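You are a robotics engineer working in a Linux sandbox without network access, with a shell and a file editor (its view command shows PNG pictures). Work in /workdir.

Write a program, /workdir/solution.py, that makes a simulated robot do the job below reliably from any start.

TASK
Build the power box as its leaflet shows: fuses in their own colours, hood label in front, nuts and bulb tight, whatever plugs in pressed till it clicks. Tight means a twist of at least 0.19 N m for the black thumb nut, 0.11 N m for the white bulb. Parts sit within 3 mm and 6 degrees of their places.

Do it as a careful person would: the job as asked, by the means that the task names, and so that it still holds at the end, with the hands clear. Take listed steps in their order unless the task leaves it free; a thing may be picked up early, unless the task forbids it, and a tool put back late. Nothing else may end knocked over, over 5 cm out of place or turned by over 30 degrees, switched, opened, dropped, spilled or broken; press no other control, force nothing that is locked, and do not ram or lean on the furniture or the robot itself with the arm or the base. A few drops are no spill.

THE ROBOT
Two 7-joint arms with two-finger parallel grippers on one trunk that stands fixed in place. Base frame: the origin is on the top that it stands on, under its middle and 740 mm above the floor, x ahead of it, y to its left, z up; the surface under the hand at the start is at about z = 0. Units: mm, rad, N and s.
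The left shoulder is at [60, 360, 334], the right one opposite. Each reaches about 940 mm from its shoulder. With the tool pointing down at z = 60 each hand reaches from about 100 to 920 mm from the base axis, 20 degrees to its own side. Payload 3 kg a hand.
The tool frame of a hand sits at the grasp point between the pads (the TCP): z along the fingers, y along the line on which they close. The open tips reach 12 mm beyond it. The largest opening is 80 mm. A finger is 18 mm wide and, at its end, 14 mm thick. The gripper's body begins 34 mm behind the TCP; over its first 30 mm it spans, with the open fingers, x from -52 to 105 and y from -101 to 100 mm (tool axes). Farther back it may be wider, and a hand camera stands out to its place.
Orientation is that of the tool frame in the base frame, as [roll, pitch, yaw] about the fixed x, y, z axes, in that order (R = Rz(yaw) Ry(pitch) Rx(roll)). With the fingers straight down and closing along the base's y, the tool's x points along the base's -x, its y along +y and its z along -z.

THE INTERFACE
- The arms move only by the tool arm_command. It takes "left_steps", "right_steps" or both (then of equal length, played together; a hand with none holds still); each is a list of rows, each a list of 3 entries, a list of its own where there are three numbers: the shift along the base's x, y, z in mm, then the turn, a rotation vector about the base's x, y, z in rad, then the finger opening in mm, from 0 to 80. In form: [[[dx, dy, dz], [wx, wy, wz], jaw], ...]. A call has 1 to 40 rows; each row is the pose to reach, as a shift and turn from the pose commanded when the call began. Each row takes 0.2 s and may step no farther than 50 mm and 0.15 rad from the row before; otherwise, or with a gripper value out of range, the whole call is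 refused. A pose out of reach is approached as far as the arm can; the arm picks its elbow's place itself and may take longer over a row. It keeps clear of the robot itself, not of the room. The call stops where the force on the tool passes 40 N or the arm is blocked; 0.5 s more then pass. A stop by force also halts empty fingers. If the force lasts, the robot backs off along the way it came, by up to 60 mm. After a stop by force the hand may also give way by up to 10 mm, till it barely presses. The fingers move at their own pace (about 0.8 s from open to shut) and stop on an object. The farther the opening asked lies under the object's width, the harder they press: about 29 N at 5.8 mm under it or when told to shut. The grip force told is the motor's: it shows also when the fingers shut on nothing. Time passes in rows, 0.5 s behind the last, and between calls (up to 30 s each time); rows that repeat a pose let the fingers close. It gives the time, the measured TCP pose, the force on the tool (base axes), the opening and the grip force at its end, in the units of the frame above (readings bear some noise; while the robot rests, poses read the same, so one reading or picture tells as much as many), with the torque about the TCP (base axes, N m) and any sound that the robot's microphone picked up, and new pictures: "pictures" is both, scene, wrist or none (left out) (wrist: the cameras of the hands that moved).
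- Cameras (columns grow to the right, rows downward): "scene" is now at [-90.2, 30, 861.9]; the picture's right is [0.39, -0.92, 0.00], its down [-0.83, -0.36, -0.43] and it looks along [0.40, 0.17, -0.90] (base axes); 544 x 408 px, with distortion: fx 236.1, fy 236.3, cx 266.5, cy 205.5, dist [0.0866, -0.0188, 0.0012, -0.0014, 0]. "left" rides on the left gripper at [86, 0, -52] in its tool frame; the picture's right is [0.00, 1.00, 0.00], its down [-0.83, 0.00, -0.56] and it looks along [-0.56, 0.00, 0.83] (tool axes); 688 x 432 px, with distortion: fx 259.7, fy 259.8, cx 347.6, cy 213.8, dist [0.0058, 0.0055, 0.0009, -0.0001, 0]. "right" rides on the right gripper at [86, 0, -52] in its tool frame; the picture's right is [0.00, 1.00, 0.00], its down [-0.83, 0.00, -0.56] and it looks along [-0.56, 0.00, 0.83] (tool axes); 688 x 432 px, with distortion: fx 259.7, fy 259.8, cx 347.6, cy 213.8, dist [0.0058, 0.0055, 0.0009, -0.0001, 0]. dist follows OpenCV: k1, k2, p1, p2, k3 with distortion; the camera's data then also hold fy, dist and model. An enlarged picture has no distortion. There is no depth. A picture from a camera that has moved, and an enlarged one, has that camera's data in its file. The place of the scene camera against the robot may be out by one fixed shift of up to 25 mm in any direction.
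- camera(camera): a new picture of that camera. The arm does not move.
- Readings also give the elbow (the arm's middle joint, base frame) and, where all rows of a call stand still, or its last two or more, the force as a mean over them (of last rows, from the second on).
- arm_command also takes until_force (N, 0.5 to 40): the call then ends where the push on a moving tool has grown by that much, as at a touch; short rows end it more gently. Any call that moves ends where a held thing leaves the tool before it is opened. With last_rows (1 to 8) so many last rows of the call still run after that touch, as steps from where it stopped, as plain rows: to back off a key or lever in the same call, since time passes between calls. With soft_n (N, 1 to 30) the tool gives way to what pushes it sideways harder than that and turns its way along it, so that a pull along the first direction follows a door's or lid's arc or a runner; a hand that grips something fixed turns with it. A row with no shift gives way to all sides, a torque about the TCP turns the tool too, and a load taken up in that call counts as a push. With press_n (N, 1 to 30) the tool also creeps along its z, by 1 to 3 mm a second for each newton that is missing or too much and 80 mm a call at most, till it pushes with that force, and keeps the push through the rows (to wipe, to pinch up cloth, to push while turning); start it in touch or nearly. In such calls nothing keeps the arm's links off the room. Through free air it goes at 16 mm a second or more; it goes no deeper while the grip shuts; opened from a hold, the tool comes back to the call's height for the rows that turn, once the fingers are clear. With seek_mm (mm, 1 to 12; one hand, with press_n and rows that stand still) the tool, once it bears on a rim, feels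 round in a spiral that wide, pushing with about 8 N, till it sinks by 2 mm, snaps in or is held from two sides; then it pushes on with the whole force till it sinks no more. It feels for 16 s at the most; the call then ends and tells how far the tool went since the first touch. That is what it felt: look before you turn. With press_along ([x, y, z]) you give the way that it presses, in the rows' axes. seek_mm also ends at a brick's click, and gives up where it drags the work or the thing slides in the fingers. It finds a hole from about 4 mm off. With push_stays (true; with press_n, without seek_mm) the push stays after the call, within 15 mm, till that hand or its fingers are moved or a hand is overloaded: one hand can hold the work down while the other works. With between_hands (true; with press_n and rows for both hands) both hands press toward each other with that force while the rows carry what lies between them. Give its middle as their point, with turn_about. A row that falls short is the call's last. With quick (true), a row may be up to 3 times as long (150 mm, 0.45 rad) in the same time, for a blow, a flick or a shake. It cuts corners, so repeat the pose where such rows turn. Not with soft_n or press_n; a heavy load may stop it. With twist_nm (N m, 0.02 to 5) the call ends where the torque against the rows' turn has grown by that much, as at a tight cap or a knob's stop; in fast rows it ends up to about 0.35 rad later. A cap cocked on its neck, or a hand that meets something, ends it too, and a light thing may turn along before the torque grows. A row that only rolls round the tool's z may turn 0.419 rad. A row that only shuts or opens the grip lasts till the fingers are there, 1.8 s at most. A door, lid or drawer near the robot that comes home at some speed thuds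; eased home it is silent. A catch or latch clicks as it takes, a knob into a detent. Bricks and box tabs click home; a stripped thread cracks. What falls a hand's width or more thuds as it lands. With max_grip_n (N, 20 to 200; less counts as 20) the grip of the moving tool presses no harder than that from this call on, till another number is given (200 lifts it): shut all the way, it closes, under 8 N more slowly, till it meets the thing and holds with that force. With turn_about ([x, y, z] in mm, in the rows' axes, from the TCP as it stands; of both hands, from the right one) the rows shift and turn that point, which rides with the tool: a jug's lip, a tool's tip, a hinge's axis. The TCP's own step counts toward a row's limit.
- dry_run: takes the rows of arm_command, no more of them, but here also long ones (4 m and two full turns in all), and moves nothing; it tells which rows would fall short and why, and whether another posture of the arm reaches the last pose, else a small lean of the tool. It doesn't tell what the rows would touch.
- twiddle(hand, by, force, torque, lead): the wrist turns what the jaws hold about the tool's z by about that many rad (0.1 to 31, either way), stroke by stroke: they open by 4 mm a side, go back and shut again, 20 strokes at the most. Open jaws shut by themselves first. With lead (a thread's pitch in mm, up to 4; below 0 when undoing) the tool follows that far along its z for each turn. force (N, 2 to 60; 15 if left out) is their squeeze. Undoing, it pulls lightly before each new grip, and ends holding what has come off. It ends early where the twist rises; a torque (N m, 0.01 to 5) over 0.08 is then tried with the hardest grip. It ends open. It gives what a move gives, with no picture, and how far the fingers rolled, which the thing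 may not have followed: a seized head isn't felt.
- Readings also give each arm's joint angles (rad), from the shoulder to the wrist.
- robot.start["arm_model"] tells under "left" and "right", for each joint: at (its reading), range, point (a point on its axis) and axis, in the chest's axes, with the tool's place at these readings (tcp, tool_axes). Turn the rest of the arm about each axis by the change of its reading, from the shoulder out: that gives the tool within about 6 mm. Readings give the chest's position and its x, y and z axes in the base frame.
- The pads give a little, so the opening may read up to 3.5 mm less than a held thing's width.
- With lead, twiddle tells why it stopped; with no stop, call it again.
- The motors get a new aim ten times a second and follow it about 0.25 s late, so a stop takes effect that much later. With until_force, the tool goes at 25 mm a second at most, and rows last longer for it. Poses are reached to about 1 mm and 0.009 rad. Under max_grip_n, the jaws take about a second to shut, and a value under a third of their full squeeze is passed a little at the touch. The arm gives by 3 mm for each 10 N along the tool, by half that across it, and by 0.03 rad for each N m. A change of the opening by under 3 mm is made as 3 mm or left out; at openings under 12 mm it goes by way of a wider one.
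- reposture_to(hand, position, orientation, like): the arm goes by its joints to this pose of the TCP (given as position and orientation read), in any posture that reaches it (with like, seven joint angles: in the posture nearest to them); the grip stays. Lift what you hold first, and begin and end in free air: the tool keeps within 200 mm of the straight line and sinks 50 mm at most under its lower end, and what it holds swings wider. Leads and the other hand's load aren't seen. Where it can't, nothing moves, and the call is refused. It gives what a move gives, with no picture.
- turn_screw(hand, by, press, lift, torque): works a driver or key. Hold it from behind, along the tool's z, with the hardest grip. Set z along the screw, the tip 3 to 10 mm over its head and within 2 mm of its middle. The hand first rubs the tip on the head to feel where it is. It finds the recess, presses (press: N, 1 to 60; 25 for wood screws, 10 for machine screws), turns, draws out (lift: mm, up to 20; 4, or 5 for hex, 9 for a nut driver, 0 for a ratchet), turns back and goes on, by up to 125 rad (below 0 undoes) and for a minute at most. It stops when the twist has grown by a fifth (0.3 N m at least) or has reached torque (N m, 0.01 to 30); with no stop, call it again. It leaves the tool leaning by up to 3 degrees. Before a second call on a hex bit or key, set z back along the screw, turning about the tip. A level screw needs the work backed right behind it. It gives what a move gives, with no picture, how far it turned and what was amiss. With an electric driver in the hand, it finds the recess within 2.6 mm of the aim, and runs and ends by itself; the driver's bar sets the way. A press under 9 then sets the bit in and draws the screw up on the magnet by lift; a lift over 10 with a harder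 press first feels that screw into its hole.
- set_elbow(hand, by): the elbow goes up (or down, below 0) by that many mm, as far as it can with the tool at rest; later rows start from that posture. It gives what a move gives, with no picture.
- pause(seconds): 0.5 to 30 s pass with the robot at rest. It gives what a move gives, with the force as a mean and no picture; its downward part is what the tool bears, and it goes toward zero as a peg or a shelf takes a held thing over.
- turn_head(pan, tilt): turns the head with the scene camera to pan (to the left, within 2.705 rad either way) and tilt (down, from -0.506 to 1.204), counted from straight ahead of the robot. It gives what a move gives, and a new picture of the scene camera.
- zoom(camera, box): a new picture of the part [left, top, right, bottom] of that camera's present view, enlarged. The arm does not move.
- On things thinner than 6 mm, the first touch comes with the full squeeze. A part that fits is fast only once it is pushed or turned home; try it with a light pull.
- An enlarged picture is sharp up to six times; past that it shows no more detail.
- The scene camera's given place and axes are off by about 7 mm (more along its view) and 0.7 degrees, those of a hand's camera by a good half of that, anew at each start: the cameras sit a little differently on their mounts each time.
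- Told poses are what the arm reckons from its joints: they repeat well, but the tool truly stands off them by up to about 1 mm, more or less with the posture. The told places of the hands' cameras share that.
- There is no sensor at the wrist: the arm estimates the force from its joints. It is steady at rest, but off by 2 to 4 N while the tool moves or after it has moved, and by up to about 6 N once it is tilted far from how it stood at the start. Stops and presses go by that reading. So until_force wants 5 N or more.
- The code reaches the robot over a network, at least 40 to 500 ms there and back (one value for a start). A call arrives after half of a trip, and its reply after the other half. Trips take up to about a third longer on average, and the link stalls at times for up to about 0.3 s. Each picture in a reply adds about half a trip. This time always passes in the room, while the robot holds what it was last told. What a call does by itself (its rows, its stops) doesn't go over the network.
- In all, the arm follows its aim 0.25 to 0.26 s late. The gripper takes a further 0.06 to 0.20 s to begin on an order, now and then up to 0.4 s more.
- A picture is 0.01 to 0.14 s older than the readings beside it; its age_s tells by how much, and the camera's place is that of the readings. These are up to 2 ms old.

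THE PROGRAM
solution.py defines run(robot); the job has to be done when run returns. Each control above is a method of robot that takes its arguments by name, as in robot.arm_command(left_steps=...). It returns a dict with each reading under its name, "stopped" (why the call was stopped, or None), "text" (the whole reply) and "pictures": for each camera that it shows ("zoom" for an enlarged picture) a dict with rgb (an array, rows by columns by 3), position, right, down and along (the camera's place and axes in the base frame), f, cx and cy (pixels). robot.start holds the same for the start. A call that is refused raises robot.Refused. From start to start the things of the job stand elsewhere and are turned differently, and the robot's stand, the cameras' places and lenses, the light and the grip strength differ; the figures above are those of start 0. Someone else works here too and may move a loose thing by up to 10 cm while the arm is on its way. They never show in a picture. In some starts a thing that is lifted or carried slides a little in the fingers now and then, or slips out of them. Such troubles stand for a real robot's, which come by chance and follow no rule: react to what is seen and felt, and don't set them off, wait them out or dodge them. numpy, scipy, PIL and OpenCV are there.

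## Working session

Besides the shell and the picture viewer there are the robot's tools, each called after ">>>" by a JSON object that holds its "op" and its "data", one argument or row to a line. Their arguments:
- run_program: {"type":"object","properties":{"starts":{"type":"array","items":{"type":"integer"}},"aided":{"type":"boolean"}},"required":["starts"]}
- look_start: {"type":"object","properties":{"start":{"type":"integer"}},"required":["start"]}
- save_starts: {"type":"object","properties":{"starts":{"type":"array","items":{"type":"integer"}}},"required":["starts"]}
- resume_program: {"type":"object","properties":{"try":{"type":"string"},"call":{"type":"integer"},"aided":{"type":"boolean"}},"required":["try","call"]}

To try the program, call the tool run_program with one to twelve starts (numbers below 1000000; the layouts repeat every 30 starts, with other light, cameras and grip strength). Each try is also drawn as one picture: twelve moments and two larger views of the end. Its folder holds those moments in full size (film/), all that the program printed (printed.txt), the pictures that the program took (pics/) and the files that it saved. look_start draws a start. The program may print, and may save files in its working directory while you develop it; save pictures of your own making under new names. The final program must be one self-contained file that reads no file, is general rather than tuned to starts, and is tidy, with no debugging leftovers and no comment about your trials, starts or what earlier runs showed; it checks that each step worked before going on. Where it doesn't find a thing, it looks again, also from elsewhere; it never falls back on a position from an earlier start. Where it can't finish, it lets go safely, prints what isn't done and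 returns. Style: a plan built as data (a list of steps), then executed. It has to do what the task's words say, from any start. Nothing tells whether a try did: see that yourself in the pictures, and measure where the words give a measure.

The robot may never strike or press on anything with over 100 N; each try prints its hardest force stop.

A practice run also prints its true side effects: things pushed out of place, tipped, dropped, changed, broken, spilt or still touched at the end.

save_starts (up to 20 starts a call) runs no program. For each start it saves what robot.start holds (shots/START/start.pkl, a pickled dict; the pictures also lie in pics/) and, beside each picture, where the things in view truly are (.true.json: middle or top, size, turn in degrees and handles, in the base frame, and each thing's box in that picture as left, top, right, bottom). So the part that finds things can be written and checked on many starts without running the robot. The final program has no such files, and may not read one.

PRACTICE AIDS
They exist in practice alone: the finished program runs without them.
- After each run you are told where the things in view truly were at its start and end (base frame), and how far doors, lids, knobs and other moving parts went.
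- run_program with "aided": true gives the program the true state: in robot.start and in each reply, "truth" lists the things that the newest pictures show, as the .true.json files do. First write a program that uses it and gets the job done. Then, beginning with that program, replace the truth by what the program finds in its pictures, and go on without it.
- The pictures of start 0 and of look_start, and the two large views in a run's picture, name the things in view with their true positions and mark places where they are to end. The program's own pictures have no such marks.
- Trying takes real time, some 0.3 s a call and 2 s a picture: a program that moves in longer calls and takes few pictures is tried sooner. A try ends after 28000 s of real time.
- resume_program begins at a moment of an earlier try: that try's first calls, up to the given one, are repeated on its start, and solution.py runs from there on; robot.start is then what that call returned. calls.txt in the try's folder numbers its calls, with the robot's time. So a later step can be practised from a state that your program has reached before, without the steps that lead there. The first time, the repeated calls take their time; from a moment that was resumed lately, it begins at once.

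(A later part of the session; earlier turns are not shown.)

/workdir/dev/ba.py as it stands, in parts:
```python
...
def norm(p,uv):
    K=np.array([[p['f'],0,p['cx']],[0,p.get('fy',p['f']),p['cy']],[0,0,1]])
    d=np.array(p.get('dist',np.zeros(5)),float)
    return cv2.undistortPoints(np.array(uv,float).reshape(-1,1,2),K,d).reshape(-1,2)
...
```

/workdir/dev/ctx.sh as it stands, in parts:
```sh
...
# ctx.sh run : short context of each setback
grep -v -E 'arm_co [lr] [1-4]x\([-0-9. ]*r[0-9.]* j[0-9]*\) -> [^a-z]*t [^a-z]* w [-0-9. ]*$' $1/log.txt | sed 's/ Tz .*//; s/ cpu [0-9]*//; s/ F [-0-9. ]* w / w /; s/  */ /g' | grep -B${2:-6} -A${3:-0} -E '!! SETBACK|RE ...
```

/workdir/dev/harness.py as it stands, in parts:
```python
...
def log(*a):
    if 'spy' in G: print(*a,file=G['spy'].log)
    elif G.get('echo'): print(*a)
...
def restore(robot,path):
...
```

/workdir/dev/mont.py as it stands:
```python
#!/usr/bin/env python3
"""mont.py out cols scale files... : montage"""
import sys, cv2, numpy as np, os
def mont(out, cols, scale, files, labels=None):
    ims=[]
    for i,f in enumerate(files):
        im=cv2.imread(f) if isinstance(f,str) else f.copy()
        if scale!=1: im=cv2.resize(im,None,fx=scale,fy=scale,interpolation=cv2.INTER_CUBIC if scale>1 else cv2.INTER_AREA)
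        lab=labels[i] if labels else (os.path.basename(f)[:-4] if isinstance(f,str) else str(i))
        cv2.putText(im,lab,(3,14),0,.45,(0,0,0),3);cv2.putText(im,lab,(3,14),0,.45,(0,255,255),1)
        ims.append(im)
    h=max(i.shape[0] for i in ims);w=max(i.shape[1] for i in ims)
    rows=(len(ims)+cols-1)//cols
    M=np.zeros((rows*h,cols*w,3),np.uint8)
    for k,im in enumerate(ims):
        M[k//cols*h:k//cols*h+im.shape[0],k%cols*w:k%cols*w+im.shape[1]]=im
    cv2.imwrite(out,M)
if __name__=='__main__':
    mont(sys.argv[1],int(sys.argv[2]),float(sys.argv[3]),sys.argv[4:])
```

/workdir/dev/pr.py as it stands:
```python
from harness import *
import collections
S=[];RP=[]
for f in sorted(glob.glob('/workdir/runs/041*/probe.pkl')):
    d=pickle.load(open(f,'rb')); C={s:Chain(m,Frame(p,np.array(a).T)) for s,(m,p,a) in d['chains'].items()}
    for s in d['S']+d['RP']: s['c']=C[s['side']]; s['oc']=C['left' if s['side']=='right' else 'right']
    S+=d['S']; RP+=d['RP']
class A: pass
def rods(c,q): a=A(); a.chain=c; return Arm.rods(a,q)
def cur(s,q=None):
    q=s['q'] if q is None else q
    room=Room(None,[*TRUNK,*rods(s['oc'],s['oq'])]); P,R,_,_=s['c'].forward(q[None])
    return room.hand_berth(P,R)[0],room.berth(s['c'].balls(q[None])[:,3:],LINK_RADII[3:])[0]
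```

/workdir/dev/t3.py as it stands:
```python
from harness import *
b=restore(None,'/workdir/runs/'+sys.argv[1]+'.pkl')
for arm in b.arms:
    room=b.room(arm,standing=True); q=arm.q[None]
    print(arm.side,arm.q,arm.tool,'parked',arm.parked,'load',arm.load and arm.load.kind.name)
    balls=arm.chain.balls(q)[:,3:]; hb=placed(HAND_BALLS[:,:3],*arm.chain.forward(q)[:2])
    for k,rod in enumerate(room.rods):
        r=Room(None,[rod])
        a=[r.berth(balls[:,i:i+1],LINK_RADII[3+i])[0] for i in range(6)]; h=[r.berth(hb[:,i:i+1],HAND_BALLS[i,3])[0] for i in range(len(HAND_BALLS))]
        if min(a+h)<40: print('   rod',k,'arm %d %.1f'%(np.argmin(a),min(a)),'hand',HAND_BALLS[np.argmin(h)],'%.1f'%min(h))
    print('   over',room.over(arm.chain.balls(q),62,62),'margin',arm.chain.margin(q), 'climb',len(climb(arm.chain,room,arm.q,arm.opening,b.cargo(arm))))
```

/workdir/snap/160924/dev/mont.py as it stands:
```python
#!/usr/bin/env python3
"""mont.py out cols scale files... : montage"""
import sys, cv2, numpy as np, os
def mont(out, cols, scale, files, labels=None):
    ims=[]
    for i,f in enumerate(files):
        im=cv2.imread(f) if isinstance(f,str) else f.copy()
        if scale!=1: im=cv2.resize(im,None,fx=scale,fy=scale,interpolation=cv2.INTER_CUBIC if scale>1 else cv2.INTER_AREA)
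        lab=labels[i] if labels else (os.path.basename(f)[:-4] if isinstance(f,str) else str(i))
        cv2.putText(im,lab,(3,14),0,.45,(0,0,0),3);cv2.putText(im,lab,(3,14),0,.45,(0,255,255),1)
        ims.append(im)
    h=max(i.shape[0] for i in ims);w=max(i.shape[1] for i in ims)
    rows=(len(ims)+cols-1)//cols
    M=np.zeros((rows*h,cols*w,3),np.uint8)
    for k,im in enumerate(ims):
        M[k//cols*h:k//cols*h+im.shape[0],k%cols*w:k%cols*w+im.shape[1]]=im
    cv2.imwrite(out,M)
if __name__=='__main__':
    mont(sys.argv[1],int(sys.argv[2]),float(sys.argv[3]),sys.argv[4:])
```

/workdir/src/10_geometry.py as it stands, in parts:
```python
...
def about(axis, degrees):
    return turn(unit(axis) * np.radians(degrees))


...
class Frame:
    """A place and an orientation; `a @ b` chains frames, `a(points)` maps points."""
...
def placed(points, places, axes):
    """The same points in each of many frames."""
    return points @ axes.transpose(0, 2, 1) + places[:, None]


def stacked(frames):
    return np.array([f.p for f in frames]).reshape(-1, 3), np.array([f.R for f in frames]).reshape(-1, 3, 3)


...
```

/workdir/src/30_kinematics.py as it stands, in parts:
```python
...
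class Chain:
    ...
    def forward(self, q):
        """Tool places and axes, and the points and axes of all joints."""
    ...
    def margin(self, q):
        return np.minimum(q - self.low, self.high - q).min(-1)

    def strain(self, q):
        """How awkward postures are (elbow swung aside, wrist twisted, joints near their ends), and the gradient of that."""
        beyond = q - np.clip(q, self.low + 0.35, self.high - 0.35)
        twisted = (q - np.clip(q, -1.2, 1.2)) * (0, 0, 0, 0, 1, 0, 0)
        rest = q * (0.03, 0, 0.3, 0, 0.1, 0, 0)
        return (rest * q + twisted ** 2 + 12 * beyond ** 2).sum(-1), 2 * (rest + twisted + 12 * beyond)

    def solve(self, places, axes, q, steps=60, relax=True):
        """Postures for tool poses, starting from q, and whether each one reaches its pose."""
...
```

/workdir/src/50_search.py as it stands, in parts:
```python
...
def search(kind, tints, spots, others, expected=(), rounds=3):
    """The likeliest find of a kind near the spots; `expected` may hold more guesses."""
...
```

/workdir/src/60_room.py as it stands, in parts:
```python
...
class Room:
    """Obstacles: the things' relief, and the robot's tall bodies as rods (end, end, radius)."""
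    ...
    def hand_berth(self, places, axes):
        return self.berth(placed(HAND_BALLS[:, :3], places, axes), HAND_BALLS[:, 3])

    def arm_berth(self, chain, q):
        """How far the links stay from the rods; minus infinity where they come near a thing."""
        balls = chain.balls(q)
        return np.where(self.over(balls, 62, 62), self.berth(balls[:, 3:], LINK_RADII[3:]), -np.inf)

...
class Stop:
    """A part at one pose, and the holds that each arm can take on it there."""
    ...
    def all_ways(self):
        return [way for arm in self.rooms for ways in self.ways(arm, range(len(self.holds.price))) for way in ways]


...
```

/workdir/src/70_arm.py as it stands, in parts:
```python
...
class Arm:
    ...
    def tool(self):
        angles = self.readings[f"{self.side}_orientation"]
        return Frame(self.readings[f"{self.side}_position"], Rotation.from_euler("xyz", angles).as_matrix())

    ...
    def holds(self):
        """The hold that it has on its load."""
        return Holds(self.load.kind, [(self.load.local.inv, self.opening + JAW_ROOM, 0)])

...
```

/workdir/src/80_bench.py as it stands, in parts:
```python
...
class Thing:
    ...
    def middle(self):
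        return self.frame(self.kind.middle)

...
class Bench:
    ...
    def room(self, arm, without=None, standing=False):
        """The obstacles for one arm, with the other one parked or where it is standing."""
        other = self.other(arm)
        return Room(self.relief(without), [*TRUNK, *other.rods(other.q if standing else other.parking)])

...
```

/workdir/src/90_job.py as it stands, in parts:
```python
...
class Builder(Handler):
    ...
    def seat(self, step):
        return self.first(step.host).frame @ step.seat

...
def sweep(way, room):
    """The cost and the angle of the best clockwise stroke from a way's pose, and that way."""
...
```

```bash
cd /workdir && awk '/==== done cell 5/{f=1} f{print}' runs/042_start140/log.txt | grep -E "^--|^==|repost|SETB" | head -9 | cut -c1-200; awk '/==== done cell 5/{f=1} f{print}' runs/042_start140/log.txt | grep -A7 -m1 "^-- deliver" | cut -c1-150;  cat > dev/t4.py <<'EOF'
from harness import *
b=restore(None,'/workdir/runs/'+sys.argv[1]+'.pkl'); step=PLAN[len(b.built)]
arm=[a for a in b.arms if a.load][0]
ws=Stop(arm.holds,b.seat(step),{arm:b.room(arm)},step.rise).all_ways()
print(arm.side,arm.q,arm.chain.low,arm.chain.high)
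for w in sorted(ws,key=lambda w:w.effort)[:8]: print('%.1f'%w.cost,w.tool,w.q,'strain %.1f'%arm.chain.strain(w.q)[0])
EOF
cd dev; python t4.py 042_start140/$(cd ../runs/042_start140; ls state_02[0]*| tail -1 | sed s/.pkl//)
```

```text
==== done cell 5 into its well
== state 0193 call 193
-- take cell [ 270.4 -175.5   -0.8] [44.9  0.2  0.3] left cost 0.1 jaw 38 [ 270.8 -175.6   60.2] [-90.1   0.  179.7] cpu 62
195 repost l  -> t 290.6 271.3 -176.0 110.5 F -0.3 1.8 0.1 w 37.1 0.0 Tz -0.17 q 0.789 0.459 0.401 2.112 -0.288 0.63 -3.325
== state 0208 call 208
-- deliver  cell [ 272.7 -174.    50.3] [44.6 -0.3  0.4] cpu 63
209 repost l  -> t 308.2 317.9 80.0 231.0 F -0.5 -0.8 -2.0 w 31.6 28.8 Tz -0.14 q -1.208 0.777 2.004 2.676 -0.831 1.035 -3.571
-- put_aside   cpu 65
-- set_down left cost 0.0 jaw 38 [ 315.1 -100.4   59.7] [ -75.1   -0.1 -179.8] cpu 65
-- deliver  cell [ 272.7 -174.    50.3] [44.6 -0.3  0.4] cpu 63
209 repost l  -> t 308.2 317.9 80.0 231.0 F -0.5 -0.8 -2.0 w 31.6 28.8 Tz -0.14 q -1.208 0.777 2.004 2.676 -0.831 1.035 -3.571
210 arm_co l 2x(-17.9 38.4 -38.4 r0.0 j0) -> t 309.4 300.1 118.1 192.7 F 0.4 -1.4 -0.5 w 31.6 29.4 Tz 0.0
211 arm_co l 1x(-17.4 17.6 -17.4 r0.4 j0) -> t 310.3 282.1 135.9 175.9 F 0.4 -1.3 -0.4 w 31.6 29.5 Tz -0.06
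   fit check_hold cell 0.76 0.78 0.78 n458 [-0.6 -0.1 -0.  -0.2  0.4  0. ] 
   fit check_host chassis 0.77 0.77 n1175 [-0.3 -0.2 -0.  -0.1  0.   0.1] 
214 arm_co l 1x(0.7 -0.3 -0.6 r0.8 j0) -> t 312.4 283.0 135.8 174.8 F 0.3 0.1 0.3 w 31.5 28.7 Tz -0.04
215 arm_co l 9x(-0.2 -0.2 -80.0 r0.6 j0) until_force=8 -> t 316.9 283.3 135.4 95.2 F -0.1 -0.3 0.5 w 31.5 29.2 Tz 0.08
left [ 0.8   0.46  0.39  2.12 -0.29  0.62 -3.33] [-2.86 -1.73 -2.86  0.1  -2.86 -0.58 -3.65] [2.86 1.73 2.86 3.04 2.86 3.12 2.08]
4.1 [282.7 135.7  73.8] [-107.1   -0.4 -179.9] [-0.93  0.6   1.37  2.85 -1.34  0.59 -3.33] strain 1.1
```

```bash
cd /workdir/dev && python t3.py 042_start123/state_0416; sed -n '/^431 /p;/^434 /p' ../runs/042_start123/log.txt | cut -c100-400; cat > t5.py <<'EOF'
from harness import *
b=restore(None,'/workdir/runs/'+sys.argv[1]+'.pkl'); step=PLAN[len(b.built)]
thing=[t for t in b.things if t.kind is step.part and t.carrier and t not in b.built][0]
seat, rooms = b.seat(step), b.rooms(thing)
ways = Stop(step.part.holds[0], Frame((*thing.middle[:2], seat.p[2] + 3), seat.R), rooms).all_ways()
for c,s,w in sorted((sweep(way, rooms[way.arm]) for way in ways), key=lambda o: o[0])[:30:2]:
    r=rooms[w.arm]
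    print(w.arm.side,'%.1f %.1f stroke %.0f'%(c,w.cost,np.degrees(s)),'yaw %.0f'%w.tool.yaw,w.q,'arm %.0f hand %.0f'%(r.arm_berth(w.arm.chain,w.q[None])[0],r.hand_berth(*stacked([w.tool]))[0]))
print([a.parking for a in b.arms])
EOF
python t5.py 042_start123/state_0416
```

```text
left [-2.35  0.05 -0.26  1.85  0.01  1.25 -0.01] [-432.4  656.2  391.5] [-30.8  -0.6 180. ] parked True load None
   over [ True] margin [0.51] climb 3
right [ 0.82  1.28  1.08  0.93 -1.02  1.37 -3.59] [258.9 396.6 148.7] [ 118.9   -0.7 -179.1] parked False load None
   rod 4 arm 4 127.3 hand [  0 -80 -53  21] 31.6
   rod 6 arm 4 23.0 hand [  0 -80 -53  21] 40.5
   rod 7 arm 4 6.4 hand [   0    0 -195   44] 29.9
   rod 8 arm 4 12.8 hand [  0 -80 -93  21] 53.0
   rod 9 arm 4 56.9 hand [  0 -80 -53  21] 38.8
   over [ True] margin [0.06] climb 14
 25.3 29.1 right hand out of reach, approached as far as the arm can: row 2 (row 2: the arm would meet the robot's body; short by 0.0 mm and 0.297 rad) Tz 0.22
 25.3 28.8 right hand out of reach, approached as far as the arm can: row 3 (row 3: the arm would meet the other arm; short by 0.0 mm and 0.349 rad) stopped in row 3 (right hand): the torque grew by the amount asked; the commanded pose is now the measured one Tz 0.02
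right 13.6 4.6 stroke 165 yaw 119 [ 0.82  1.39  1.16  0.91 -1.17  1.37 -3.57] arm 12 hand 8
[array([-2.6 ,  0.05,  0.  ,  1.85,  0.  ,  1.25,  0.  ]), array([-2.2 ,  0.05,  0.  ,  1.85,  0.  ,  1.25,  0.  ])]
```

```bash
cd /workdir/dev && cat > t6.py <<'EOF'
from harness import *
b=restore(None,'/workdir/runs/'+sys.argv[1]+'.pkl'); p=np.array(eval(sys.argv[2]),float)
rng=np.random.default_rng(0)
for arm in b.arms:
    c=arm.chain; room=b.room(arm)
    for yaw in range(0,360,30):
        n=400; R=about(Z,yaw)@about(X,180); P=np.tile(p,(n,1)); A=np.tile(R,(n,1,1))
        hb=room.hand_berth(P[:1],A[:1])[0]
        q,ok=c.solve(P,A,rng.uniform(c.low,c.high,(n,7)),80,relax=False)
        q=q[ok]
        if len(q)==0: print(arm.side,yaw,'none'); continue
        berth=room.arm_berth(c,q); m=c.margin(q)
        score=np.minimum.reduce([berth,250*(2.9-q[:,3]),200*m])
        k=score.argmax(); print(arm.side,yaw,'hand %.0f'%hb,len(q),'score %.0f berth %.0f'%(score[k],berth[k]),q[k],'strain %.1f'%c.strain(q[k])[0])
EOF
python t6.py 042_start123/state_0416 "(258,396,106)"
```

```text
left 0 hand 48 57 score 18 berth 128 [ 1.3   0.14 -1.63  2.83 -2.72 -0.35 -0.73] strain 4.9
left 30 hand 49 47 score 19 berth 131 [-1.85 -0.13  1.52  2.82 -2.75 -0.35 -0.18] strain 5.0
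left 60 hand 28 49 score 14 berth 157 [-1.67  0.19  1.68  2.85  2.6  -0.37  1.58] strain 4.2
left 90 hand 4 51 score 15 berth 120 [ 1.31  0.18 -1.67  2.84 -2.63 -0.36  0.72] strain 4.3
left 120 hand 9 26 score 10 berth 154 [ 1.47 -0.21 -1.44  2.85  2.55 -0.37 -3.6 ] strain 4.8
left 150 hand 34 18 score 14 berth 157 [-1.67  0.19  1.68  2.85  2.6  -0.37 -3.13] strain 4.2
left 180 hand 6 24 score 9 berth 151 [-1.67  0.23  1.72  2.87  2.49 -0.39 -2.47] strain 3.9
left 210 hand 12 46 score 10 berth 152 [ 1.47 -0.22 -1.43  2.86  2.51 -0.38 -1.98] strain 3.7
left 240 hand 28 48 score 15 berth 159 [ 1.47 -0.17 -1.47  2.84  2.64 -0.36 -1.61] strain 4.2
left 270 hand 4 56 score 15 berth 134 [-1.85 -0.12  1.54  2.82 -2.79 -0.35 -2.22] strain 5.4
left 300 hand 9 62 score 19 berth 129 [-1.84 -0.14  1.51  2.83 -2.73 -0.35 -1.77] strain 4.9
left 330 hand 39 58 score 15 berth 159 [-1.67  0.17  1.67  2.84  2.64 -0.36 -0.04] strain 4.4
right 0 hand 43 184 score 17 berth 17 [ 0.76  1.59  1.54  0.93 -1.57  1.54 -1.45] strain 1.7
right 30 hand 43 166 score 17 berth 17 [-2.38 -1.56 -1.64  0.93 -1.52  1.52 -1.98] strain 1.7
right 60 hand 28 154 score 17 berth 17 [ 0.76  1.59  1.54  0.93 -1.57  1.54 -2.5 ] strain 1.6
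right 90 hand 4 125 score 17 berth 17 [ 0.76  1.59  1.54  0.93 -1.56  1.53 -3.02] strain 1.6
right 120 hand 9 184 score 17 berth 17 [-2.38 -1.6  -1.58  0.93 -1.59  1.55 -3.55] strain 2.7
right 150 hand 34 133 score 0 berth 0 [-2.17 -1.16 -2.5   0.98 -0.64  1.18  2.07] strain 3.4
right 180 hand 6 146 score 16 berth 17 [-2.38 -1.65 -1.5   0.93 -1.68  1.59  1.69] strain 2.2
right 210 hand 12 171 score 17 berth 17 [ 0.76  1.59  1.55  0.93 -1.57  1.54  1.17] strain 1.7
right 240 hand 28 195 score 17 berth 17 [ 0.76  1.6   1.56  0.93 -1.58  1.54  0.64] strain 1.7
right 270 hand 4 182 score 17 berth 17 [-2.38 -1.6  -1.58  0.93 -1.59  1.54  0.12] strain 1.9
right 300 hand 9 205 score 17 berth 17 [ 0.76  1.59  1.55  0.93 -1.58  1.54 -0.41] strain 1.7
right 330 hand 39 226 score 17 berth 17 [ 0.76  1.6   1.56  0.93 -1.58  1.54 -0.93] strain 1.7
```

```bash
cd /workdir && awk '/==== done blue fuse/{f=1} f{print}' runs/042_start138/log.txt | head -44 | sed 's/ cpu [0-9]*//; s/  */ /g; s/ Tz [-0-9.]*//; s/ F [-0-9. ]* w / w /; s/out of reach, approached as far as the arm can//' | cut -c1-230; cd dev; python t3.py 042_start138/$(cd ../runs/042_start138; ls state_*| tail -1 | sed s/.pkl//)
```

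```text
==== done blue fuse into the blue holder
== state 0299 call 299
-- take relay [ 27.5 -231.6 -0.1] [-45.3 -0.3 -0. ] right cost 9.6 jaw 34 [ 22.9 -226.9 31.7] [-45.3 -52.8 180. ]
300 arm_co r 12x(-0.1 0.0 359.8 r0.0 j35) -> t 467.3 226.0 310.7 455.6 w 34.4 0.1
300 repost right [ 60. -93. 946.] REFUSED it found no way there; nothing moved
301 repost r -> t 469.6 79.2 182.5 753.1 w 34.4 0.0 q 1.393 0.108 0.234 0.887 -0.173 1.819 -1.401
301 repost right [ 60. -93. 946.] REFUSED it found no way there; nothing moved
302 repost r -> t 471.5 42.9 55.2 868.4 w 34.4 0.2 q 1.396 -0.113 0.281 0.829 -0.195 1.901 -1.262
303 repost r -> t 473.2 59.9 -93.5 946.8 w 34.4 0.1 q 1.758 -0.316 0.024 0.749 -0.269 2.0 -1.103
304 repost r -> t 475.1 239.6 -350.0 956.6 w 34.4 0.0 q 2.162 -0.719 -0.187 0.583 -0.415 2.204 -0.799
305 repost r -> t 476.9 502.1 -410.2 770.6 w 34.4 0.0 q 2.538 -1.166 -0.356 0.494 -0.562 2.375 -0.468
306 repost r -> t 479.5 72.5 -276.9 808.4 w 34.4 0.1 q 2.234 -0.881 0.038 1.396 -0.375 2.344 -0.379
307 repost r -> t 482.2 -40.8 -205.5 454.0 w 34.4 0.0 q 1.819 -0.607 0.354 2.342 -0.08 2.265 -0.356
308 arm_co r 14x(42.5 -0.2 -372.3 r0.0 j35) -> t 486.1 1.5 -206.4 81.9 w 34.4 0.1
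309 arm_co r 1x(21.4 -20.5 -0.2 r0.1 j35) -> t 487.4 21.0 -223.8 81.6 w 34.4 0.0 right hand : row 1 (row 1: the arm would meet the robot's body; short by 4.0 mm and 0.0 rad)
 examine right 13
 search relay 0.91 s0.86 bonus 0.08 [ 29.8 -228.3 -0.8] [133.9 -0.9 3.7] [ 2.3 3.3 -0.8 -1.7 3.5 -0.7]
311 arm_co r 1x(6.2 1.1 0.0 r3.8 j35) -> t 490.1 26.5 -222.6 81.7 w 34.4 0.0
312 arm_co r 1x(0.7 -0.1 -28.6 r0.4 j35) -> t 491.2 26.5 -222.5 77.3 w 34.4 0.0 right hand : row 1 (row 1: the arm would meet the robot's body; short by 24.0 mm and 0.0 rad)
313 arm_co r 1x(0.7 -0.2 -24.2 r0.4 j35) -> t 492.4 26.5 -222.6 77.3 w 34.4 0.1 right hand : row 1 (row 1: the arm would meet the robot's body; short by 24.0 mm and 0.0 rad)
!! SETBACK the arm didn't get where it was sent
== state 0313 call 313
-- take relay [ 29.8 -228.3 -0.8] [-46.1 0.9 -3.7] right cost 12.7 jaw 34 [ 27.2 -222.7 31.1] [-41.4 -51.5 174.1]
314 arm_co r 3x(-63.5 42.5 21.3 r0.0 j35) -> t 498.8 -37.4 -180.4 98.6 w 34.4 0.1
315 repost r -> t 499.9 -36.9 -180.4 102.2 w 34.4 0.0 q 1.658 0.112 0.483 2.731 -0.166 1.213 -0.075
316 arm_co r 2x(42.9 -21.0 -21.1 r0.0 j35) -> t 501.3 6.7 -201.8 81.3 w 34.4 0.1
317 arm_co r 1x(20.5 -20.9 -0.2 r0.2 j35) -> t 502.6 26.3 -222.2 81.1 w 34.4 0.1
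 examine right 13
 search relay 0.89 s0.80 bonus 0.1 [ 29.7 -228.2 -0.4] [-45.8 0.7 -3.7] [-0.1 0.1 -0.4 -0.2 -0.1 0.2]
319 arm_co r 1x(0.7 -0.2 0.0 r0.3 j35) -> t 505.3 27.4 -222.6 81.1 w 34.4 0.0
320 arm_co r 1x(-0.4 0.2 -27.6 r0.5 j35) -> t 506.4 27.3 -222.1 76.0 w 34.4 0.0 right hand : row 1 (row 1: the arm would meet the robot's body; short by 23.0 mm and 0.0 rad)
321 arm_co r 1x(-0.3 -0.3 -22.5 r0.4 j35) -> t 507.6 27.3 -222.1 76.0 w 34.4 0.1 right hand : row 1 (row 1: the arm would meet the robot's body; short by 23.0 mm and 0.0 rad)
!! SETBACK the arm didn't get where it was sent
== state 0321 call 321
-- take relay [ 29.7 -228.2 -0.4] [-45.8 0.7 -3.7] left cost 13.9 jaw 34 [ 29.5 -224.7 34. ] [ 135.7 21.8 -176. ]
!! SETBACK there is no clear way
== state 0321 call 321
-- take relay [ 29.7 -228.2 -0.4] [-45.8 0.7 -3.7] left cost 13.9 jaw 34 [ 29.5 -224.7 34. ] [ 135.7 21.8 -176. ]
!! SETBACK there is no clear way
== state 0321 call 321
-- take relay [ 29.7 -228.2 -0.4] [-45.8 0.7 -3.7] left cost 13.9 jaw 34 [ 29.5 -224.7 34. ] [ 135.7 21.8 -176. ]
!! SETBACK there is no clear way
== state 0321 call 321
-- take relay [ 29.7 -228.2 -0.4] [-45.8 0.7 -3.7] left cost 13.9 jaw 34 [ 29.5 -224.7 34. ] [ 135.7 21.8 -176. ]
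left [-2.17  0.05 -0.24  1.85  0.01  1.25  0.  ] [-363.2  748.3  392.1] [-42.2  -0.4 179.6] parked True load None
   over [ True] margin [0.7] climb 3
right [ 1.58  0.09  0.42  2.92 -0.28  1.04 -0.09] [  27.3 -222.1   76. ] [-40.9 -51.4 173.5] parked False load None
   rod 0 arm 5 71.1 hand [   0    0 -245   44] 38.6
   rod 3 arm 4 125.5 hand [ 0 29  6  8] 4.4
   over [ True] margin [0.11] climb 17
```

```bash
cd /workdir && for f in runs/04[02]*/log.txt runs/03[4-9]*/log.txt; do awk -v f=$(echo $f | cut -d/ -f2) '/^-- take/{t=$0} /^[0-9]+ (arm_co|repost)/{l=$0} /SETBACK.*slipped/{print f, t, "||", substr(l,1,95)}' $f; done | sed 's/-- take//; s/ cpu [0-9]*//; s/  */ /g; s/cost [0-9.]*//; s/_start/ /' | grep -v "042 123" | cut -c1-235; cat > dev/t7.py <<'EOF'
import glob,re
v=[]
for f in glob.glob('/workdir/runs/04*/log.txt')+glob.glob('/workdir/runs/03*/log.txt'):
    for l in open(f):
        m=re.search(r' q (.*)',l)
        if m and 'repost' in l: v.append(float(m.group(1).split()[3]))
print(sorted(v)[-12:])
EOF
python dev/t7.py; cd dev; python - <<'EOF'
from pr import *
q4=np.array([s['q'][3] for s in S]); print(S[0].keys())
for s in sorted(S,key=lambda s:-s['q'][3])[:14]: print(s['q'],[s[k] for k in s if isinstance(s[k],(str,bool))], np.round(cur(s)))
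EOF
```

```text
040 121 cell [ 588.6 -526.1 -0.8] [26.3 -0.1 -0.2] right  jaw 38 [ 588.5 -526. 60.2] [146.3 0.2 180. ] || 149 arm_co r 2x(0.0 0.0 50.0 r0.0 j0) -> t 192.2 587.7 -522.9 110.7 F 2.2 -1.6 0.6 w 0.0 27.8 s
040 121 charger board [ 591.3 -460.9 1.6] [-29.8 83.4 0.4] right  jaw 54 [ 630.1 -483.4 14.8] [149.8 -0.9 179.9] || 860 arm_co r 18x(-0.3 -0.2 -52.7 r0.2 j0) until_force=6 -> t 1190.9 628.1 -482.5 31.4 F -0.6 -0
040 122 cell [147.4 168.7 -0.2] [-81.8 0.4 -0.2] right  jaw 38 [147.7 168.4 60.8] [ -36.8 0.4 -179.9] || 76 arm_co r 2x(0.0 0.0 50.0 r0.0 j0) -> t 97.5 148.5 167.9 110.2 F 1.3 1.1 -0.9 w 0.0 25.2 stop
040 122 cell [235.7 78.4 -0.2] [-78.5 0.1 0. ] right  jaw 38 [235.7 78.3 60.8] [ -48.5 0.1 -179.9] || 122 arm_co r 2x(0.0 0.0 50.0 r0.0 j0) -> t 149.4 236.8 76.9 110.0 F 1.9 1.1 0.2 w 0.0 24.4 stop
040 122 cell [640.4 -3. -0.1] [-112.4 0.5 0.5] right  jaw 38 [639.7 -3.3 55.9] [ -82.2 15.2 -179.3] || 198 arm_co r 2x(0.0 0.0 50.0 r0.0 j0) -> t 250.4 640.4 -3.3 105.8 F 1.0 2.0 -0.4 w 0.0 24.6 sto
040 124 cell [207.5 -95.6 -1.4] [-75.5 -0.2 0. ] right  jaw 38 [207.4 -95.4 59.6] [ 14.5 -0. 179.8] || 168 repost r -> t 215.5 223.7 57.1 144.0 F 0.6 0.1 -0.4 w 0.0 28.4 stopped (right hand): the h
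040 124 relay [526.6 -22.8 12. ] [-8.8 89.8 16.7] right  jaw 34 [556. -36.9 17.8] [154.5 -44.8 179.9] || 339 arm_co r 4x(0.0 0.0 135.0 r0.0 j0) -> t 457.8 554.6 -37.6 202.1 F -0.8 -0.6 -1.4 w 0.0 29.6
040 138 cell [143.7 16.3 -0.1] [-145.5 0.1 0.1] right  jaw 38 [143.5 16.3 60.9] [ -25.5 -0.2 -180. ] || 81 repost r -> t 127.3 178.8 84.3 136.4 F -1.6 0.1 0.2 w 0.0 25.8 stopped (right hand): the he
040 138 cell [447.6 98.7 -0.2] [-177. 0.4 -0.3] right  jaw 38 [447.2 98.4 60.8] [-162. 0.5 179.8] || 129 repost r -> t 193.5 404.3 131.0 128.0 F 0.3 -0.1 -0.4 w 0.0 27.0 stopped (right hand): the
040 138 cell [ 97.1 220.3 -0.2] [-98.7 0.3 -0.3] right  jaw 38 [ 97.4 220. 55.8] [-68.8 30.4 179.9] || 206 arm_co r 2x(0.0 0.0 65.0 r0.0 j0) -> t 319.3 97.1 222.7 170.2 F -1.3 -0.4 -1.1 w 0.0 28.4 h
042 124 cell [ 503.9 -261. -0. ] [-115.5 -0.1 0.5] right  jaw 38 [ 503.6 -260.7 61. ] [-130.5 -0. -179.5] || 141 repost r -> t 175.6 515.2 -223.3 113.7 F 0.1 -0.1 -0.8 w 0.0 27.3 stopped (right hand): th
042 124 contact plate [454.7 417.2 0.1] [104.2 0. 0.1] left  jaw 65 [454.8 417.2 21.1] [-165.8 -22.6 -180. ] || 422 arm_co l 2x(0.0 0.0 50.0 r0.0 j0) -> t 546.8 455.0 418.5 71.1 F -2.0 1.7 -0.4 w 39.9 0.1 st
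042 139 contact plate [463.9 357.3 0. ] [88.9 0.1 0.1] right  jaw 65 [463.9 357.4 21. ] [ -1.1 -22.4 179.9] || 390 repost r -> t 491.0 310.0 288.2 152.4 F -0.8 -0.3 0.0 w 9.8 0.1 stopped (right hand): the 
042 141 plug [ 465.7 -457.3 11.1] [ 92.2 19.5 -85.8] right  jaw 32 [ 430.2 -457.8 21. ] [-179.2 18.5 -180. ] || 734 repost r -> t 988.3 518.4 -302.6 175.1 F 0.6 2.4 0.8 w 0.0 28.7 heard: thud stopped (right
042 143 blue fuse [ 461.2 -165.5 7.9] [-2.5 -0.8 -1.1] left  jaw 15 [ 456. -164.7 37.2] [ -1.7 -38.3 178.5] || 706 repost l -> t 686.4 222.3 -13.8 106.1 F 0.3 0.0 -0.9 w 0.0 29.3 stopped (left hand): the h
042 144 relay [496.2 80.2 -0.2] [ 2.4 -0.4 -0.1] right  jaw 34 [496. 80.2 31.8] [-177.6 0.4 -179.9] || 365 arm_co r 2x(0.0 0.0 50.0 r0.0 j0) -> t 538.4 497.5 79.7 81.1 F 0.5 -0.1 -0.8 w 0.0 24.7 sto
035 106 charger board [ 445. -190.7 5.1] [89.9 2.4 -0.1] right  jaw 54 [ 444.9 -188.6 56. ] [ -90.1 -2.4 -179.9] || 494 arm_co r 2x(0.0 0.0 50.0 r0.0 j0) -> t 650.0 445.0 -187.6 106.8 F 0.6 -0.6 -0.5 w 29.2 0.1 
[2.981, 2.981, 2.981, 2.983, 2.985, 2.986, 2.988, 2.988, 2.988, 2.99, 3.0, 3.018]
dict_keys(['side', 'q', 'oq', 'tool', 'otool', 'jaw', 'ojaw', 'why', 'rows', 'stopped', 'tag', 'text', 'c', 'oc'])
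[-1.79 -0.92  0.25  3.03  0.55  1.88  0.3 ] ['left', "the arm would meet the robot's body", '3', '', 'body', ''] [ 0. 97.]
[ 2.28 -0.67 -1.09  3.03 -1.02  0.72 -3.08] ['left', "the arm would meet the robot's body", '2', '', 'body', ''] [22. 30.]
[ 1.03 -0.79 -0.02  3.03  0.15  1.89 -3.1 ] ['right', "the arm would meet the robot's body", '3', '', 'body', ''] [-19.  99.]
[ 0.56 -0.85  0.73  3.02  0.6   1.05 -0.6 ] ['right', 'free', '', '', 'back', ''] [87. 90.]
[ 1.38 -0.3   0.12  3.02 -1.8   0.43 -0.45] ['right', "the arm would meet the robot's body", '4', '', 'body', ''] [ 1. 20.]
[ 0.59 -0.16  0.64  3.02  0.36  0.27 -1.93] ['right', 'free', '', '', 'back', ''] [95. 86.]
[ 0.13 -0.72  0.67  3.01  0.06  1.83 -3.52] ['right', 'free', '', '', 'body', ''] [-21. 104.]
[ 1.28 -0.3   0.17  3.01 -1.69  0.41 -0.87] ['right', "the arm would meet the robot's body", '3', '', 'body', ''] [-1. 20.]
[ 2.22 -0.76 -1.07  3.   -0.95  0.83 -3.19] ['left', 'free', '', '', 'back', ''] [46. 43.]
[ 0.01 -0.9   0.07  3.    0.12  1.79  0.09] ['right', "the arm would meet the robot's body", '2', '', 'body', ''] [  8. 108.]
[ 2.29 -0.84 -1.16  2.99 -1.04  0.91 -3.13] ['left', 'free', '', '', 'back', ''] [45. 41.]
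[-1.61 -0.67 -0.14  2.99 -0.02  1.8   0.06] ['right', "the arm would meet the robot's body", '3', '', 'body', ''] [  4. 110.]
[ 1.18 -0.83 -0.05  2.99  0.11  1.95 -3.07] ['left', "the arm would meet the robot's body", '4', '', 'body', ''] [-16. 111.]
[ 1.33 -0.65  0.3   2.99 -0.41  1.88 -3.57] ['right', "the arm would meet the robot's body", '3', '', 'body', ''] [-2. 86.]
```

```bash
cd /workdir/dev; python - <<'EOF'
from pr import *
def own(c,q):
    out=[]
    balls=c.balls(q[None])[:,3:]; P,R,_,_=c.forward(q[None])
    for rod in rods(c,q)[:3]:
        r=Room(None,[rod]); out.append([r.berth(balls[:,i:i+1],LINK_RADII[3+i])[0] for i in range(1,6)]+[r.hand_berth(P,R)[0]])
    return np.array(out)
def fore(c,q):
    b=c.balls(q[None])[0,3:7]; P,R,_,_=c.forward(q[None]); hb=placed(HAND_BALLS[:13,:3],P,R)[0]
    return (np.linalg.norm(b[:,None]-hb,axis=2)-LINK_RADII[3:7,None]-HAND_BALLS[:13,3]).min()
b=restore(None,'/workdir/runs/042_start140/state_0237.pkl'); a=b.arms[0]
print(own(a.chain,a.q).round(),fore(a.chain,a.q))
F=[s for s in S if s['why']=='free']
print(len(F),'min over free'); print(np.min([own(s['c'],s['q']) for s in F],0).round(), min(fore(s['c'],s['q']) for s in F))
for s in S:
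    if 'body' in s['why'] and min(cur(s))>9: print(s['q'],np.round(cur(s)),own(s['c'],s['q']).min(1).round(),own(s['c'],s['q']).argmin(1),round(fore(s['c'],s['q'])))
EOF
```

```text
[[ 61.   9.  -1.  11.  51. 126.]
 [ 56.  41.  42.  53. 100. 172.]
 [185. 144. 125. 110. 157. 158.]] 115.79994028588348
1802 min over free
[[ 61.   6. -13.  -7.  28.  -3.]
 [ 66.  63.  67.  75.  79.  13.]
 [ 65.   9.  -7.   0.  40. -11.]] 67.27196313886748
[ 2.28 -0.67 -1.09  3.03 -1.02  0.72 -3.08] [22. 30.] [ -9.  53. -10.] [2 1 2] 138
[ 0.59  0.08  0.8   2.62 -2.42  0.3  -0.57] [ 17. 101.] [106. 115. 204.] [5 0 5] 114
[ 1.27  0.36  0.15  2.21 -0.06  0.65 -1.64] [ 9. 52.] [267. 173. 296.] [0 0 0] 119
[ 1.25 -1.43  1.04  2.97  0.47  1.73  1.91] [ 58. 118.] [-8. 32. 71.] [5 5 5] 71
[ 1.26 -1.45  1.03  2.97  0.47  1.73  1.9 ] [ 58. 117.] [-9. 32. 71.] [5 5 5] 71
[ 1.28 -1.42  0.99  2.96  0.45  1.73  1.92] [ 60. 121.] [-9. 32. 76.] [5 5 5] 71
[ 1.26 -1.44  1.02  2.96  0.48  1.75  1.91] [ 61. 121.] [-8. 34. 74.] [5 5 5] 70
[ 1.29 -1.42  1.    2.97  0.46  1.72  1.91] [ 58. 118.] [-9. 31. 73.] [5 5 5] 71
[-1.29  0.69  0.95  2.93 -2.39 -0.35  0.37] [40. 12.] [-2. 42. 28.] [5 5 3] 121
[ 1.67  0.62 -0.41  1.94 -1.34  0.39 -1.05] [  9. 123.] [278. 172. 277.] [1 0 1] 110
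[ 0.09  0.97  1.27  2.51 -2.17  0.59 -1.82] [21. 86.] [114. 122. 191.] [1 0 2] 128
```

```bash
cd /workdir && for f in runs/04[02]*/log.txt runs/03[0-9]*/log.txt; do grep -E "^-- take (contact plate|hood)" $f | sed 's/.*\] \(left\|right\)/\1/' | awk -v f=$(echo $f | cut -d/ -f2) '{gsub(/[\[\]]/," "); printf "%s j%s z%s p%s; ", substr(f,1,3) substr(f,10), $5, $8, $10}'; done; echo; for f in runs/04[02]*/log.txt; do grep -A1 "^-- deliver  contact plate" $f >/dev/null && awk -v f=$(echo $f | cut -d/ -f2) '/fit check_hold contact plate/{print f,$0}' $f; done | sed 's/fit check_hold contact plate//; s/  */ /g' | cut -c1-90
```

```text
040120 j65 z17.9 p0.3; 040120 j65 z18.8 p0.4; 040120 j20 z128.5 p-29.9; 040122 j19 z21.1 p7.5; 040122 j19 z112.4 p-9.2; 040122 j76 z128.5 p-30.1; 040123 j65 z20.2 p-22.9; 040125 j19 z19.5 p0.; 040125 j20 z129.2 p-0.; 040127 j19 z18. p-0.1; 040127 j76 z129.7 p0.2; 040138 j65 z18.8 p0.1; 040138 j20 z127.6 p-44.8; 042121 j19 z19.1 p-0.1; 042121 j20 z129.8 p0.; 042122 j19 z20.4 p7.6; 042122 j76 z128.7 p-30.1; 042123 j65 z21. p-15.; 042124 j65 z21.1 p-22.6; 042124 j65 z21.2 p-22.5; 042124 j76 z128. p-29.7; 042139 j65 z21. p-22.4; 042139 j65 z19. p0.3; 042139 j65 z19. p0.1; 042139 j65 z19.2 p0.; 042139 j65 z19. p0.; 042139 j65 z19. p0.1; 042139 j65 z19. p0.1; 042139 j65 z19.1 p0.; 042139 j65 z19. p0.; 042139 j65 z19. p0.1; 042139 j65 z19. p0.; 042139 j65 z19.2 p0.1; 042139 j65 z19. p0.; 042139 j65 z19. p0.1; 042139 j65 z19. p0.; 042139 j65 z19.2 p0.; 042139 j65 z19. p0.; 042139 j65 z19.2 p0.; 042139 j65 z19. p0.; 042139 j65 z19. p0.1; 042139 j65 z19. p0.; 042139 j65 z19.2 p-0.; 042139 j65 z19.1 p0.1; 042139 j65 z19. p0.2; 042139 j65 z19. p0.; 042139 j65 z19.2 p0.; 042139 j65 z19. p0.; 042141 j65 z18.8 p-0.2; 042141 j20 z130. p0.1; 042144 j65 z19.1 p-0.1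; 042144 j20 z129.9 p0.3; 0336 j65 z19.6 p-0.1; 0336 j20 z128.6 p-37.7; 03480 j19 z18.9 p-0.2; 03480 j19 z100.3 p-0.; 03480 j20 z129.3 p0.3; 035106 j65 z21.1 p-22.5; 035106 j20 z129.8 p-0.1; 035107 j65 z19.1 p-0.1; 035107 j20 z129.1 p-0.; 035107 j20 z129.8 p0.2; 035107 j20 z130.1 p-0.2; 035110 j19 z19. p-0.1; 
040_start120 0.59 0.59 0.59 n492 [0.7 0. 0.4 0. 0.1 0. ] 
040_start120 0.47 0.51 0.51 n492 [-0.2 0. -0. -0.2 -0.1 -0. ] 
040_start122 0.65 0.65 0.65 n420 [0. 0.4 0.7 0.2 0.2 0.2] 
040_start122 0.56 0.65 0.65 n424 [ 0.2 -0.3 -0.8 -0. -0.2 -0. ] 
040_start122 0.65 0.64 0.64 n424 [ 0.1 -0.2 -0. -0.1 -0. -0.1] 
040_start122 0.67 0.67 0.67 n389 [ 0.4 -0. 0.1 -0.1 0.1 -0.2] 
040_start122 0.63 0.64 0.64 n388 [-0. -0.2 -0.2 -0.1 0.1 -0. ] 
040_start122 0.64 0.64 0.65 n390 [-0.1 0.2 -0. 0.3 0. -0. ] 
040_start123 0.58 0.57 0.58 n532 [ 0.8 0.9 0.1 0.1 -0. -0.1] 
040_start123 0.54 0.57 0.57 n532 [ 0.2 0.1 0. 0.2 -0.3 -0. ] 
040_start125 0.71 0.71 0.71 n420 [-0.2 -0. -0. -0. -0. 0.3] 
040_start125 0.68 0.70 0.70 n419 [-0. -0.2 -0.2 -0.1 0. 0. ] 
040_start125 0.66 0.70 0.70 n419 [ 0.1 0.1 0.4 -0.1 -0.1 0.1] 
040_start127 0.73 0.73 0.73 n421 [ 0.2 0.1 0. -0.1 -0.1 0.2] 
040_start127 0.68 0.71 0.71 n422 [-0.2 -0.2 -0. -0. 0.1 0. ] 
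040_start138 0.65 0.65 0.65 n491 [ 0.1 0.2 0.7 -0.2 0.3 0. ] 
040_start138 0.54 0.57 0.57 n491 [-0.2 0. 0.1 0.1 -0.1 0. ] 
042_start121 0.72 0.72 0.72 n387 [-0.4 -0.3 -0.1 -0. 0.2 0. ] 
042_start121 0.73 0.74 0.74 n388 [ 0. 0.1 0.1 -0. -0. 0.1] 
042_start122 0.62 0.63 0.62 n419 [ 0.2 0. 0.9 0.1 0.2 -0.2] 
042_start122 0.47 0.67 0.67 n420 [-0.2 0.3 -1.3 -0.1 0. 0. ] 
042_start122 0.64 0.67 0.67 n422 [ 0.2 0.3 0.1 0.1 -0.2 -0.2] 
042_start123 0.55 0.55 0.55 n533 [ 0. 0.5 0.6 0.1 0.2 -0.1] 
042_start123 0.58 0.60 0.60 n540 [ 0.4 0.1 -0. 0.2 -0.4 0.1] 
042_start124 0.64 0.64 0.64 n541 [-0.6 -0.1 -0. -0.3 0.5 -0.1] 
042_start124 0.63 0.63 0.63 n542 [ 0. -0.1 -0.1 -0.2 0.1 0. ] 
042_start139 0.56 0.56 0.56 n539 [ 0. 0.3 -0. 0.2 -0.1 -0.7] 
042_start141 0.66 0.66 0.66 n494 [ 0.4 0.3 0.4 -0.3 0.2 -0.1] 
042_start141 0.56 0.57 0.57 n493 [ 0.2 -0. -0.2 0.2 -0.4 -0. ] 
042_start144 0.69 0.69 0.69 n492 [ 0.3 -0.1 0.5 0.3 0.2 -0.1] 
042_start144 0.60 0.61 0.62 n493 [-0.2 0. -0.1 -0.1 -0.1 -0. ] 
```

```bash
cd /workdir && cat dev/tr.py | head -40; ls dev/*.py | tr '\n' ' '; ls runs/042_start139 | grep -E "^(ex_|s)0(39|40)"; ls runs/042_start139/pics | sed -n '1,3p'; ls runs/042_start139/pics | grep -E "^(39|40)" | grep png | tr '\n' ' '
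```

```text
"""truth helpers"""
from core import *
KINDS={'chassis':CHASSIS,'cell':CELL,'red fuse':RED_FUSE,'blue fuse':BLUE_FUSE,'relay':RELAY,'board':BOARD,'plate':PLATE,'nut':NUT,'hood':HOOD,'plug':PLUG,'bulb':BULB}
def kind_of(n): return next(k for s,k in KINDS.items() if s in n)
def truth(s): return json.load(open(f'/workdir/shots/{s%30}/pics/000_scene.true.json'))['things']
def tframe(t):
    k=kind_of(t['name']); return k,flat(t['centre'][0],t['centre'][1],t['foot_top_z'][0],t['yaw'])
dev/ba.py dev/colstat.py dev/core.py dev/dbg.py dev/e1.py dev/e2.py dev/e3.py dev/e4.py dev/e5.py dev/ed.py dev/exp_parts.py dev/fitc.py dev/fitd.py dev/harness.py dev/lab.py dev/m_ch.py dev/m_f.py dev/m_f2.py dev/m_he.py dev/m_parts.py dev/mont.py dev/ortho.py dev/pano.py dev/pfit.py dev/pic.py dev/plan1.py dev/pr.py dev/probe.py dev/selfc.py dev/selfc2.py dev/selfc3.py dev/stat.py dev/t.py dev/t1.py dev/t2.py dev/t3.py dev/t4.py dev/t5.py dev/t6.py dev/t7.py dev/tags.py dev/tplan.py dev/tr.py dev/tri.py dev/tsearch.py dev/xl.py ex_0392.pkl
ex_0402.pkl
s0393_check_neighbours_chassis.jpg
s0393_search_contactplate.jpg
s0399_search_contactplate.jpg
s0403_check_neighbours_chassis.jpg
s0404_check_neighbours_thumbnut.jpg
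s0404_search_contactplate.jpg
000_left.json
000_left.png
000_right.json
390_zoom.png 398_zoom.png 401_zoom.png 402_zoom.png 406_zoom.png 
```

```bash
cd /workdir && cat dev/core.py | head -40; cat dev/xl.py | head -30; rm -f dev/v/a.png; python dev/mont.py dev/v/a.png 3 0.6 runs/042_start139/s0393_search* runs/042_start139/s0399* runs/042_start139/s0404_search*
```

```text
import glob, pickle, sys, os, json
_here=os.path.dirname(os.path.abspath(__file__))
for _f in sorted(glob.glob(_here+'/../src/*.py')):
    exec(compile(open(_f).read(), _f, 'exec'))
np.set_printoptions(precision=2,suppress=True,linewidth=170)
from mont import mont
def draw(view, items, scale=1, gamma=1):
    im=np.ascontiguousarray((255*(view.rgb[...,::-1]/255.)**gamma).astype(np.uint8))
    if scale!=1: im=cv2.resize(im,None,fx=scale,fy=scale,interpolation=cv2.INTER_CUBIC)
    for shape,frame in items:
        i=shape.seen_edges(frame.inv(view.frame.p)); P=frame(shape.points[i])
        P=P[(view.depth(P)>10)]; P=P[~view.screened(P)] if len(P) else P
        for u in (view.project(P)+.5)*scale-.5:
            if 0<=u[0]<im.shape[1]-2 and 0<=u[1]<im.shape[0]-1: im[int(round(u[1])),int(round(u[0]))]=(0,255,0); im[int(round(u[1]))+1-1,int(round(u[0]))+1]=(0,255,0)
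    return im
def hef(v): return Frame(v[:3],turn(v[3:]))
Frame.__repr__=lambda self: f"{np.round(self.p, 1)} {np.round(Rotation.from_matrix(self.R).as_euler('ZYX', degrees=True), 1)}"
"""exploration helpers (development only)"""
import numpy as np, cv2, pickle, time
from scipy.spatial.transform import Rotation as Rot
np.set_printoptions(precision=3,suppress=True,linewidth=160)
def Rz(a): return Rot.from_rotvec([0,0,a]).as_matrix()
def Ry(a): return Rot.from_rotvec([0,a,0]).as_matrix()
def Rx(a): return Rot.from_rotvec([a,0,0]).as_matrix()
DOWN=np.diag([-1.,1,-1])
def down(yaw,pitch=0,roll=0): return Rz(np.radians(yaw))@DOWN@Ry(np.radians(pitch))@Rx(np.radians(roll))
class X:
    def __init__(s,robot):
        s.r=robot; s.st=dict(robot.start); s.jaw={h:80 for h in('left','right')}; s.log=[]
    def up(s,r):
        s.st.update({k:v for k,v in r.items()}); return r
    def pose(s,h):
        return np.array(s.st[h+'_position']),Rot.from_euler('xyz',s.st[h+'_orientation']).as_matrix()
    def go(s,h,p=None,R=None,jaw=None,step=45,hold=0,d=None,ang=.14,**kw):
        p0,R0=s.pose(h)
        dp=np.zeros(3) if p is None else np.array(p,float)-p0
        if d is not None: dp=np.array(d,float)
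        w=np.zeros(3) if R is None else Rot.from_matrix(R@R0.T).as_rotvec()
        if jaw is not None: s.jaw[h]=jaw
        n=int(max(1,np.ceil(np.linalg.norm(dp)/step),np.ceil(np.linalg.norm(w)/ang)))
        rows=[[list(dp*k/n),list(w*k/n),s.jaw[h]] for k in range(1,n+1)]
        rows+=[rows[-1]]*hold
        r=s.up(s.r.arm_command(**{h+'_steps':rows},**kw))
        if r['stopped']: print('STOP',r['stopped'])
        return r
    def say(s,h,tag=''):
        st=s.st
```

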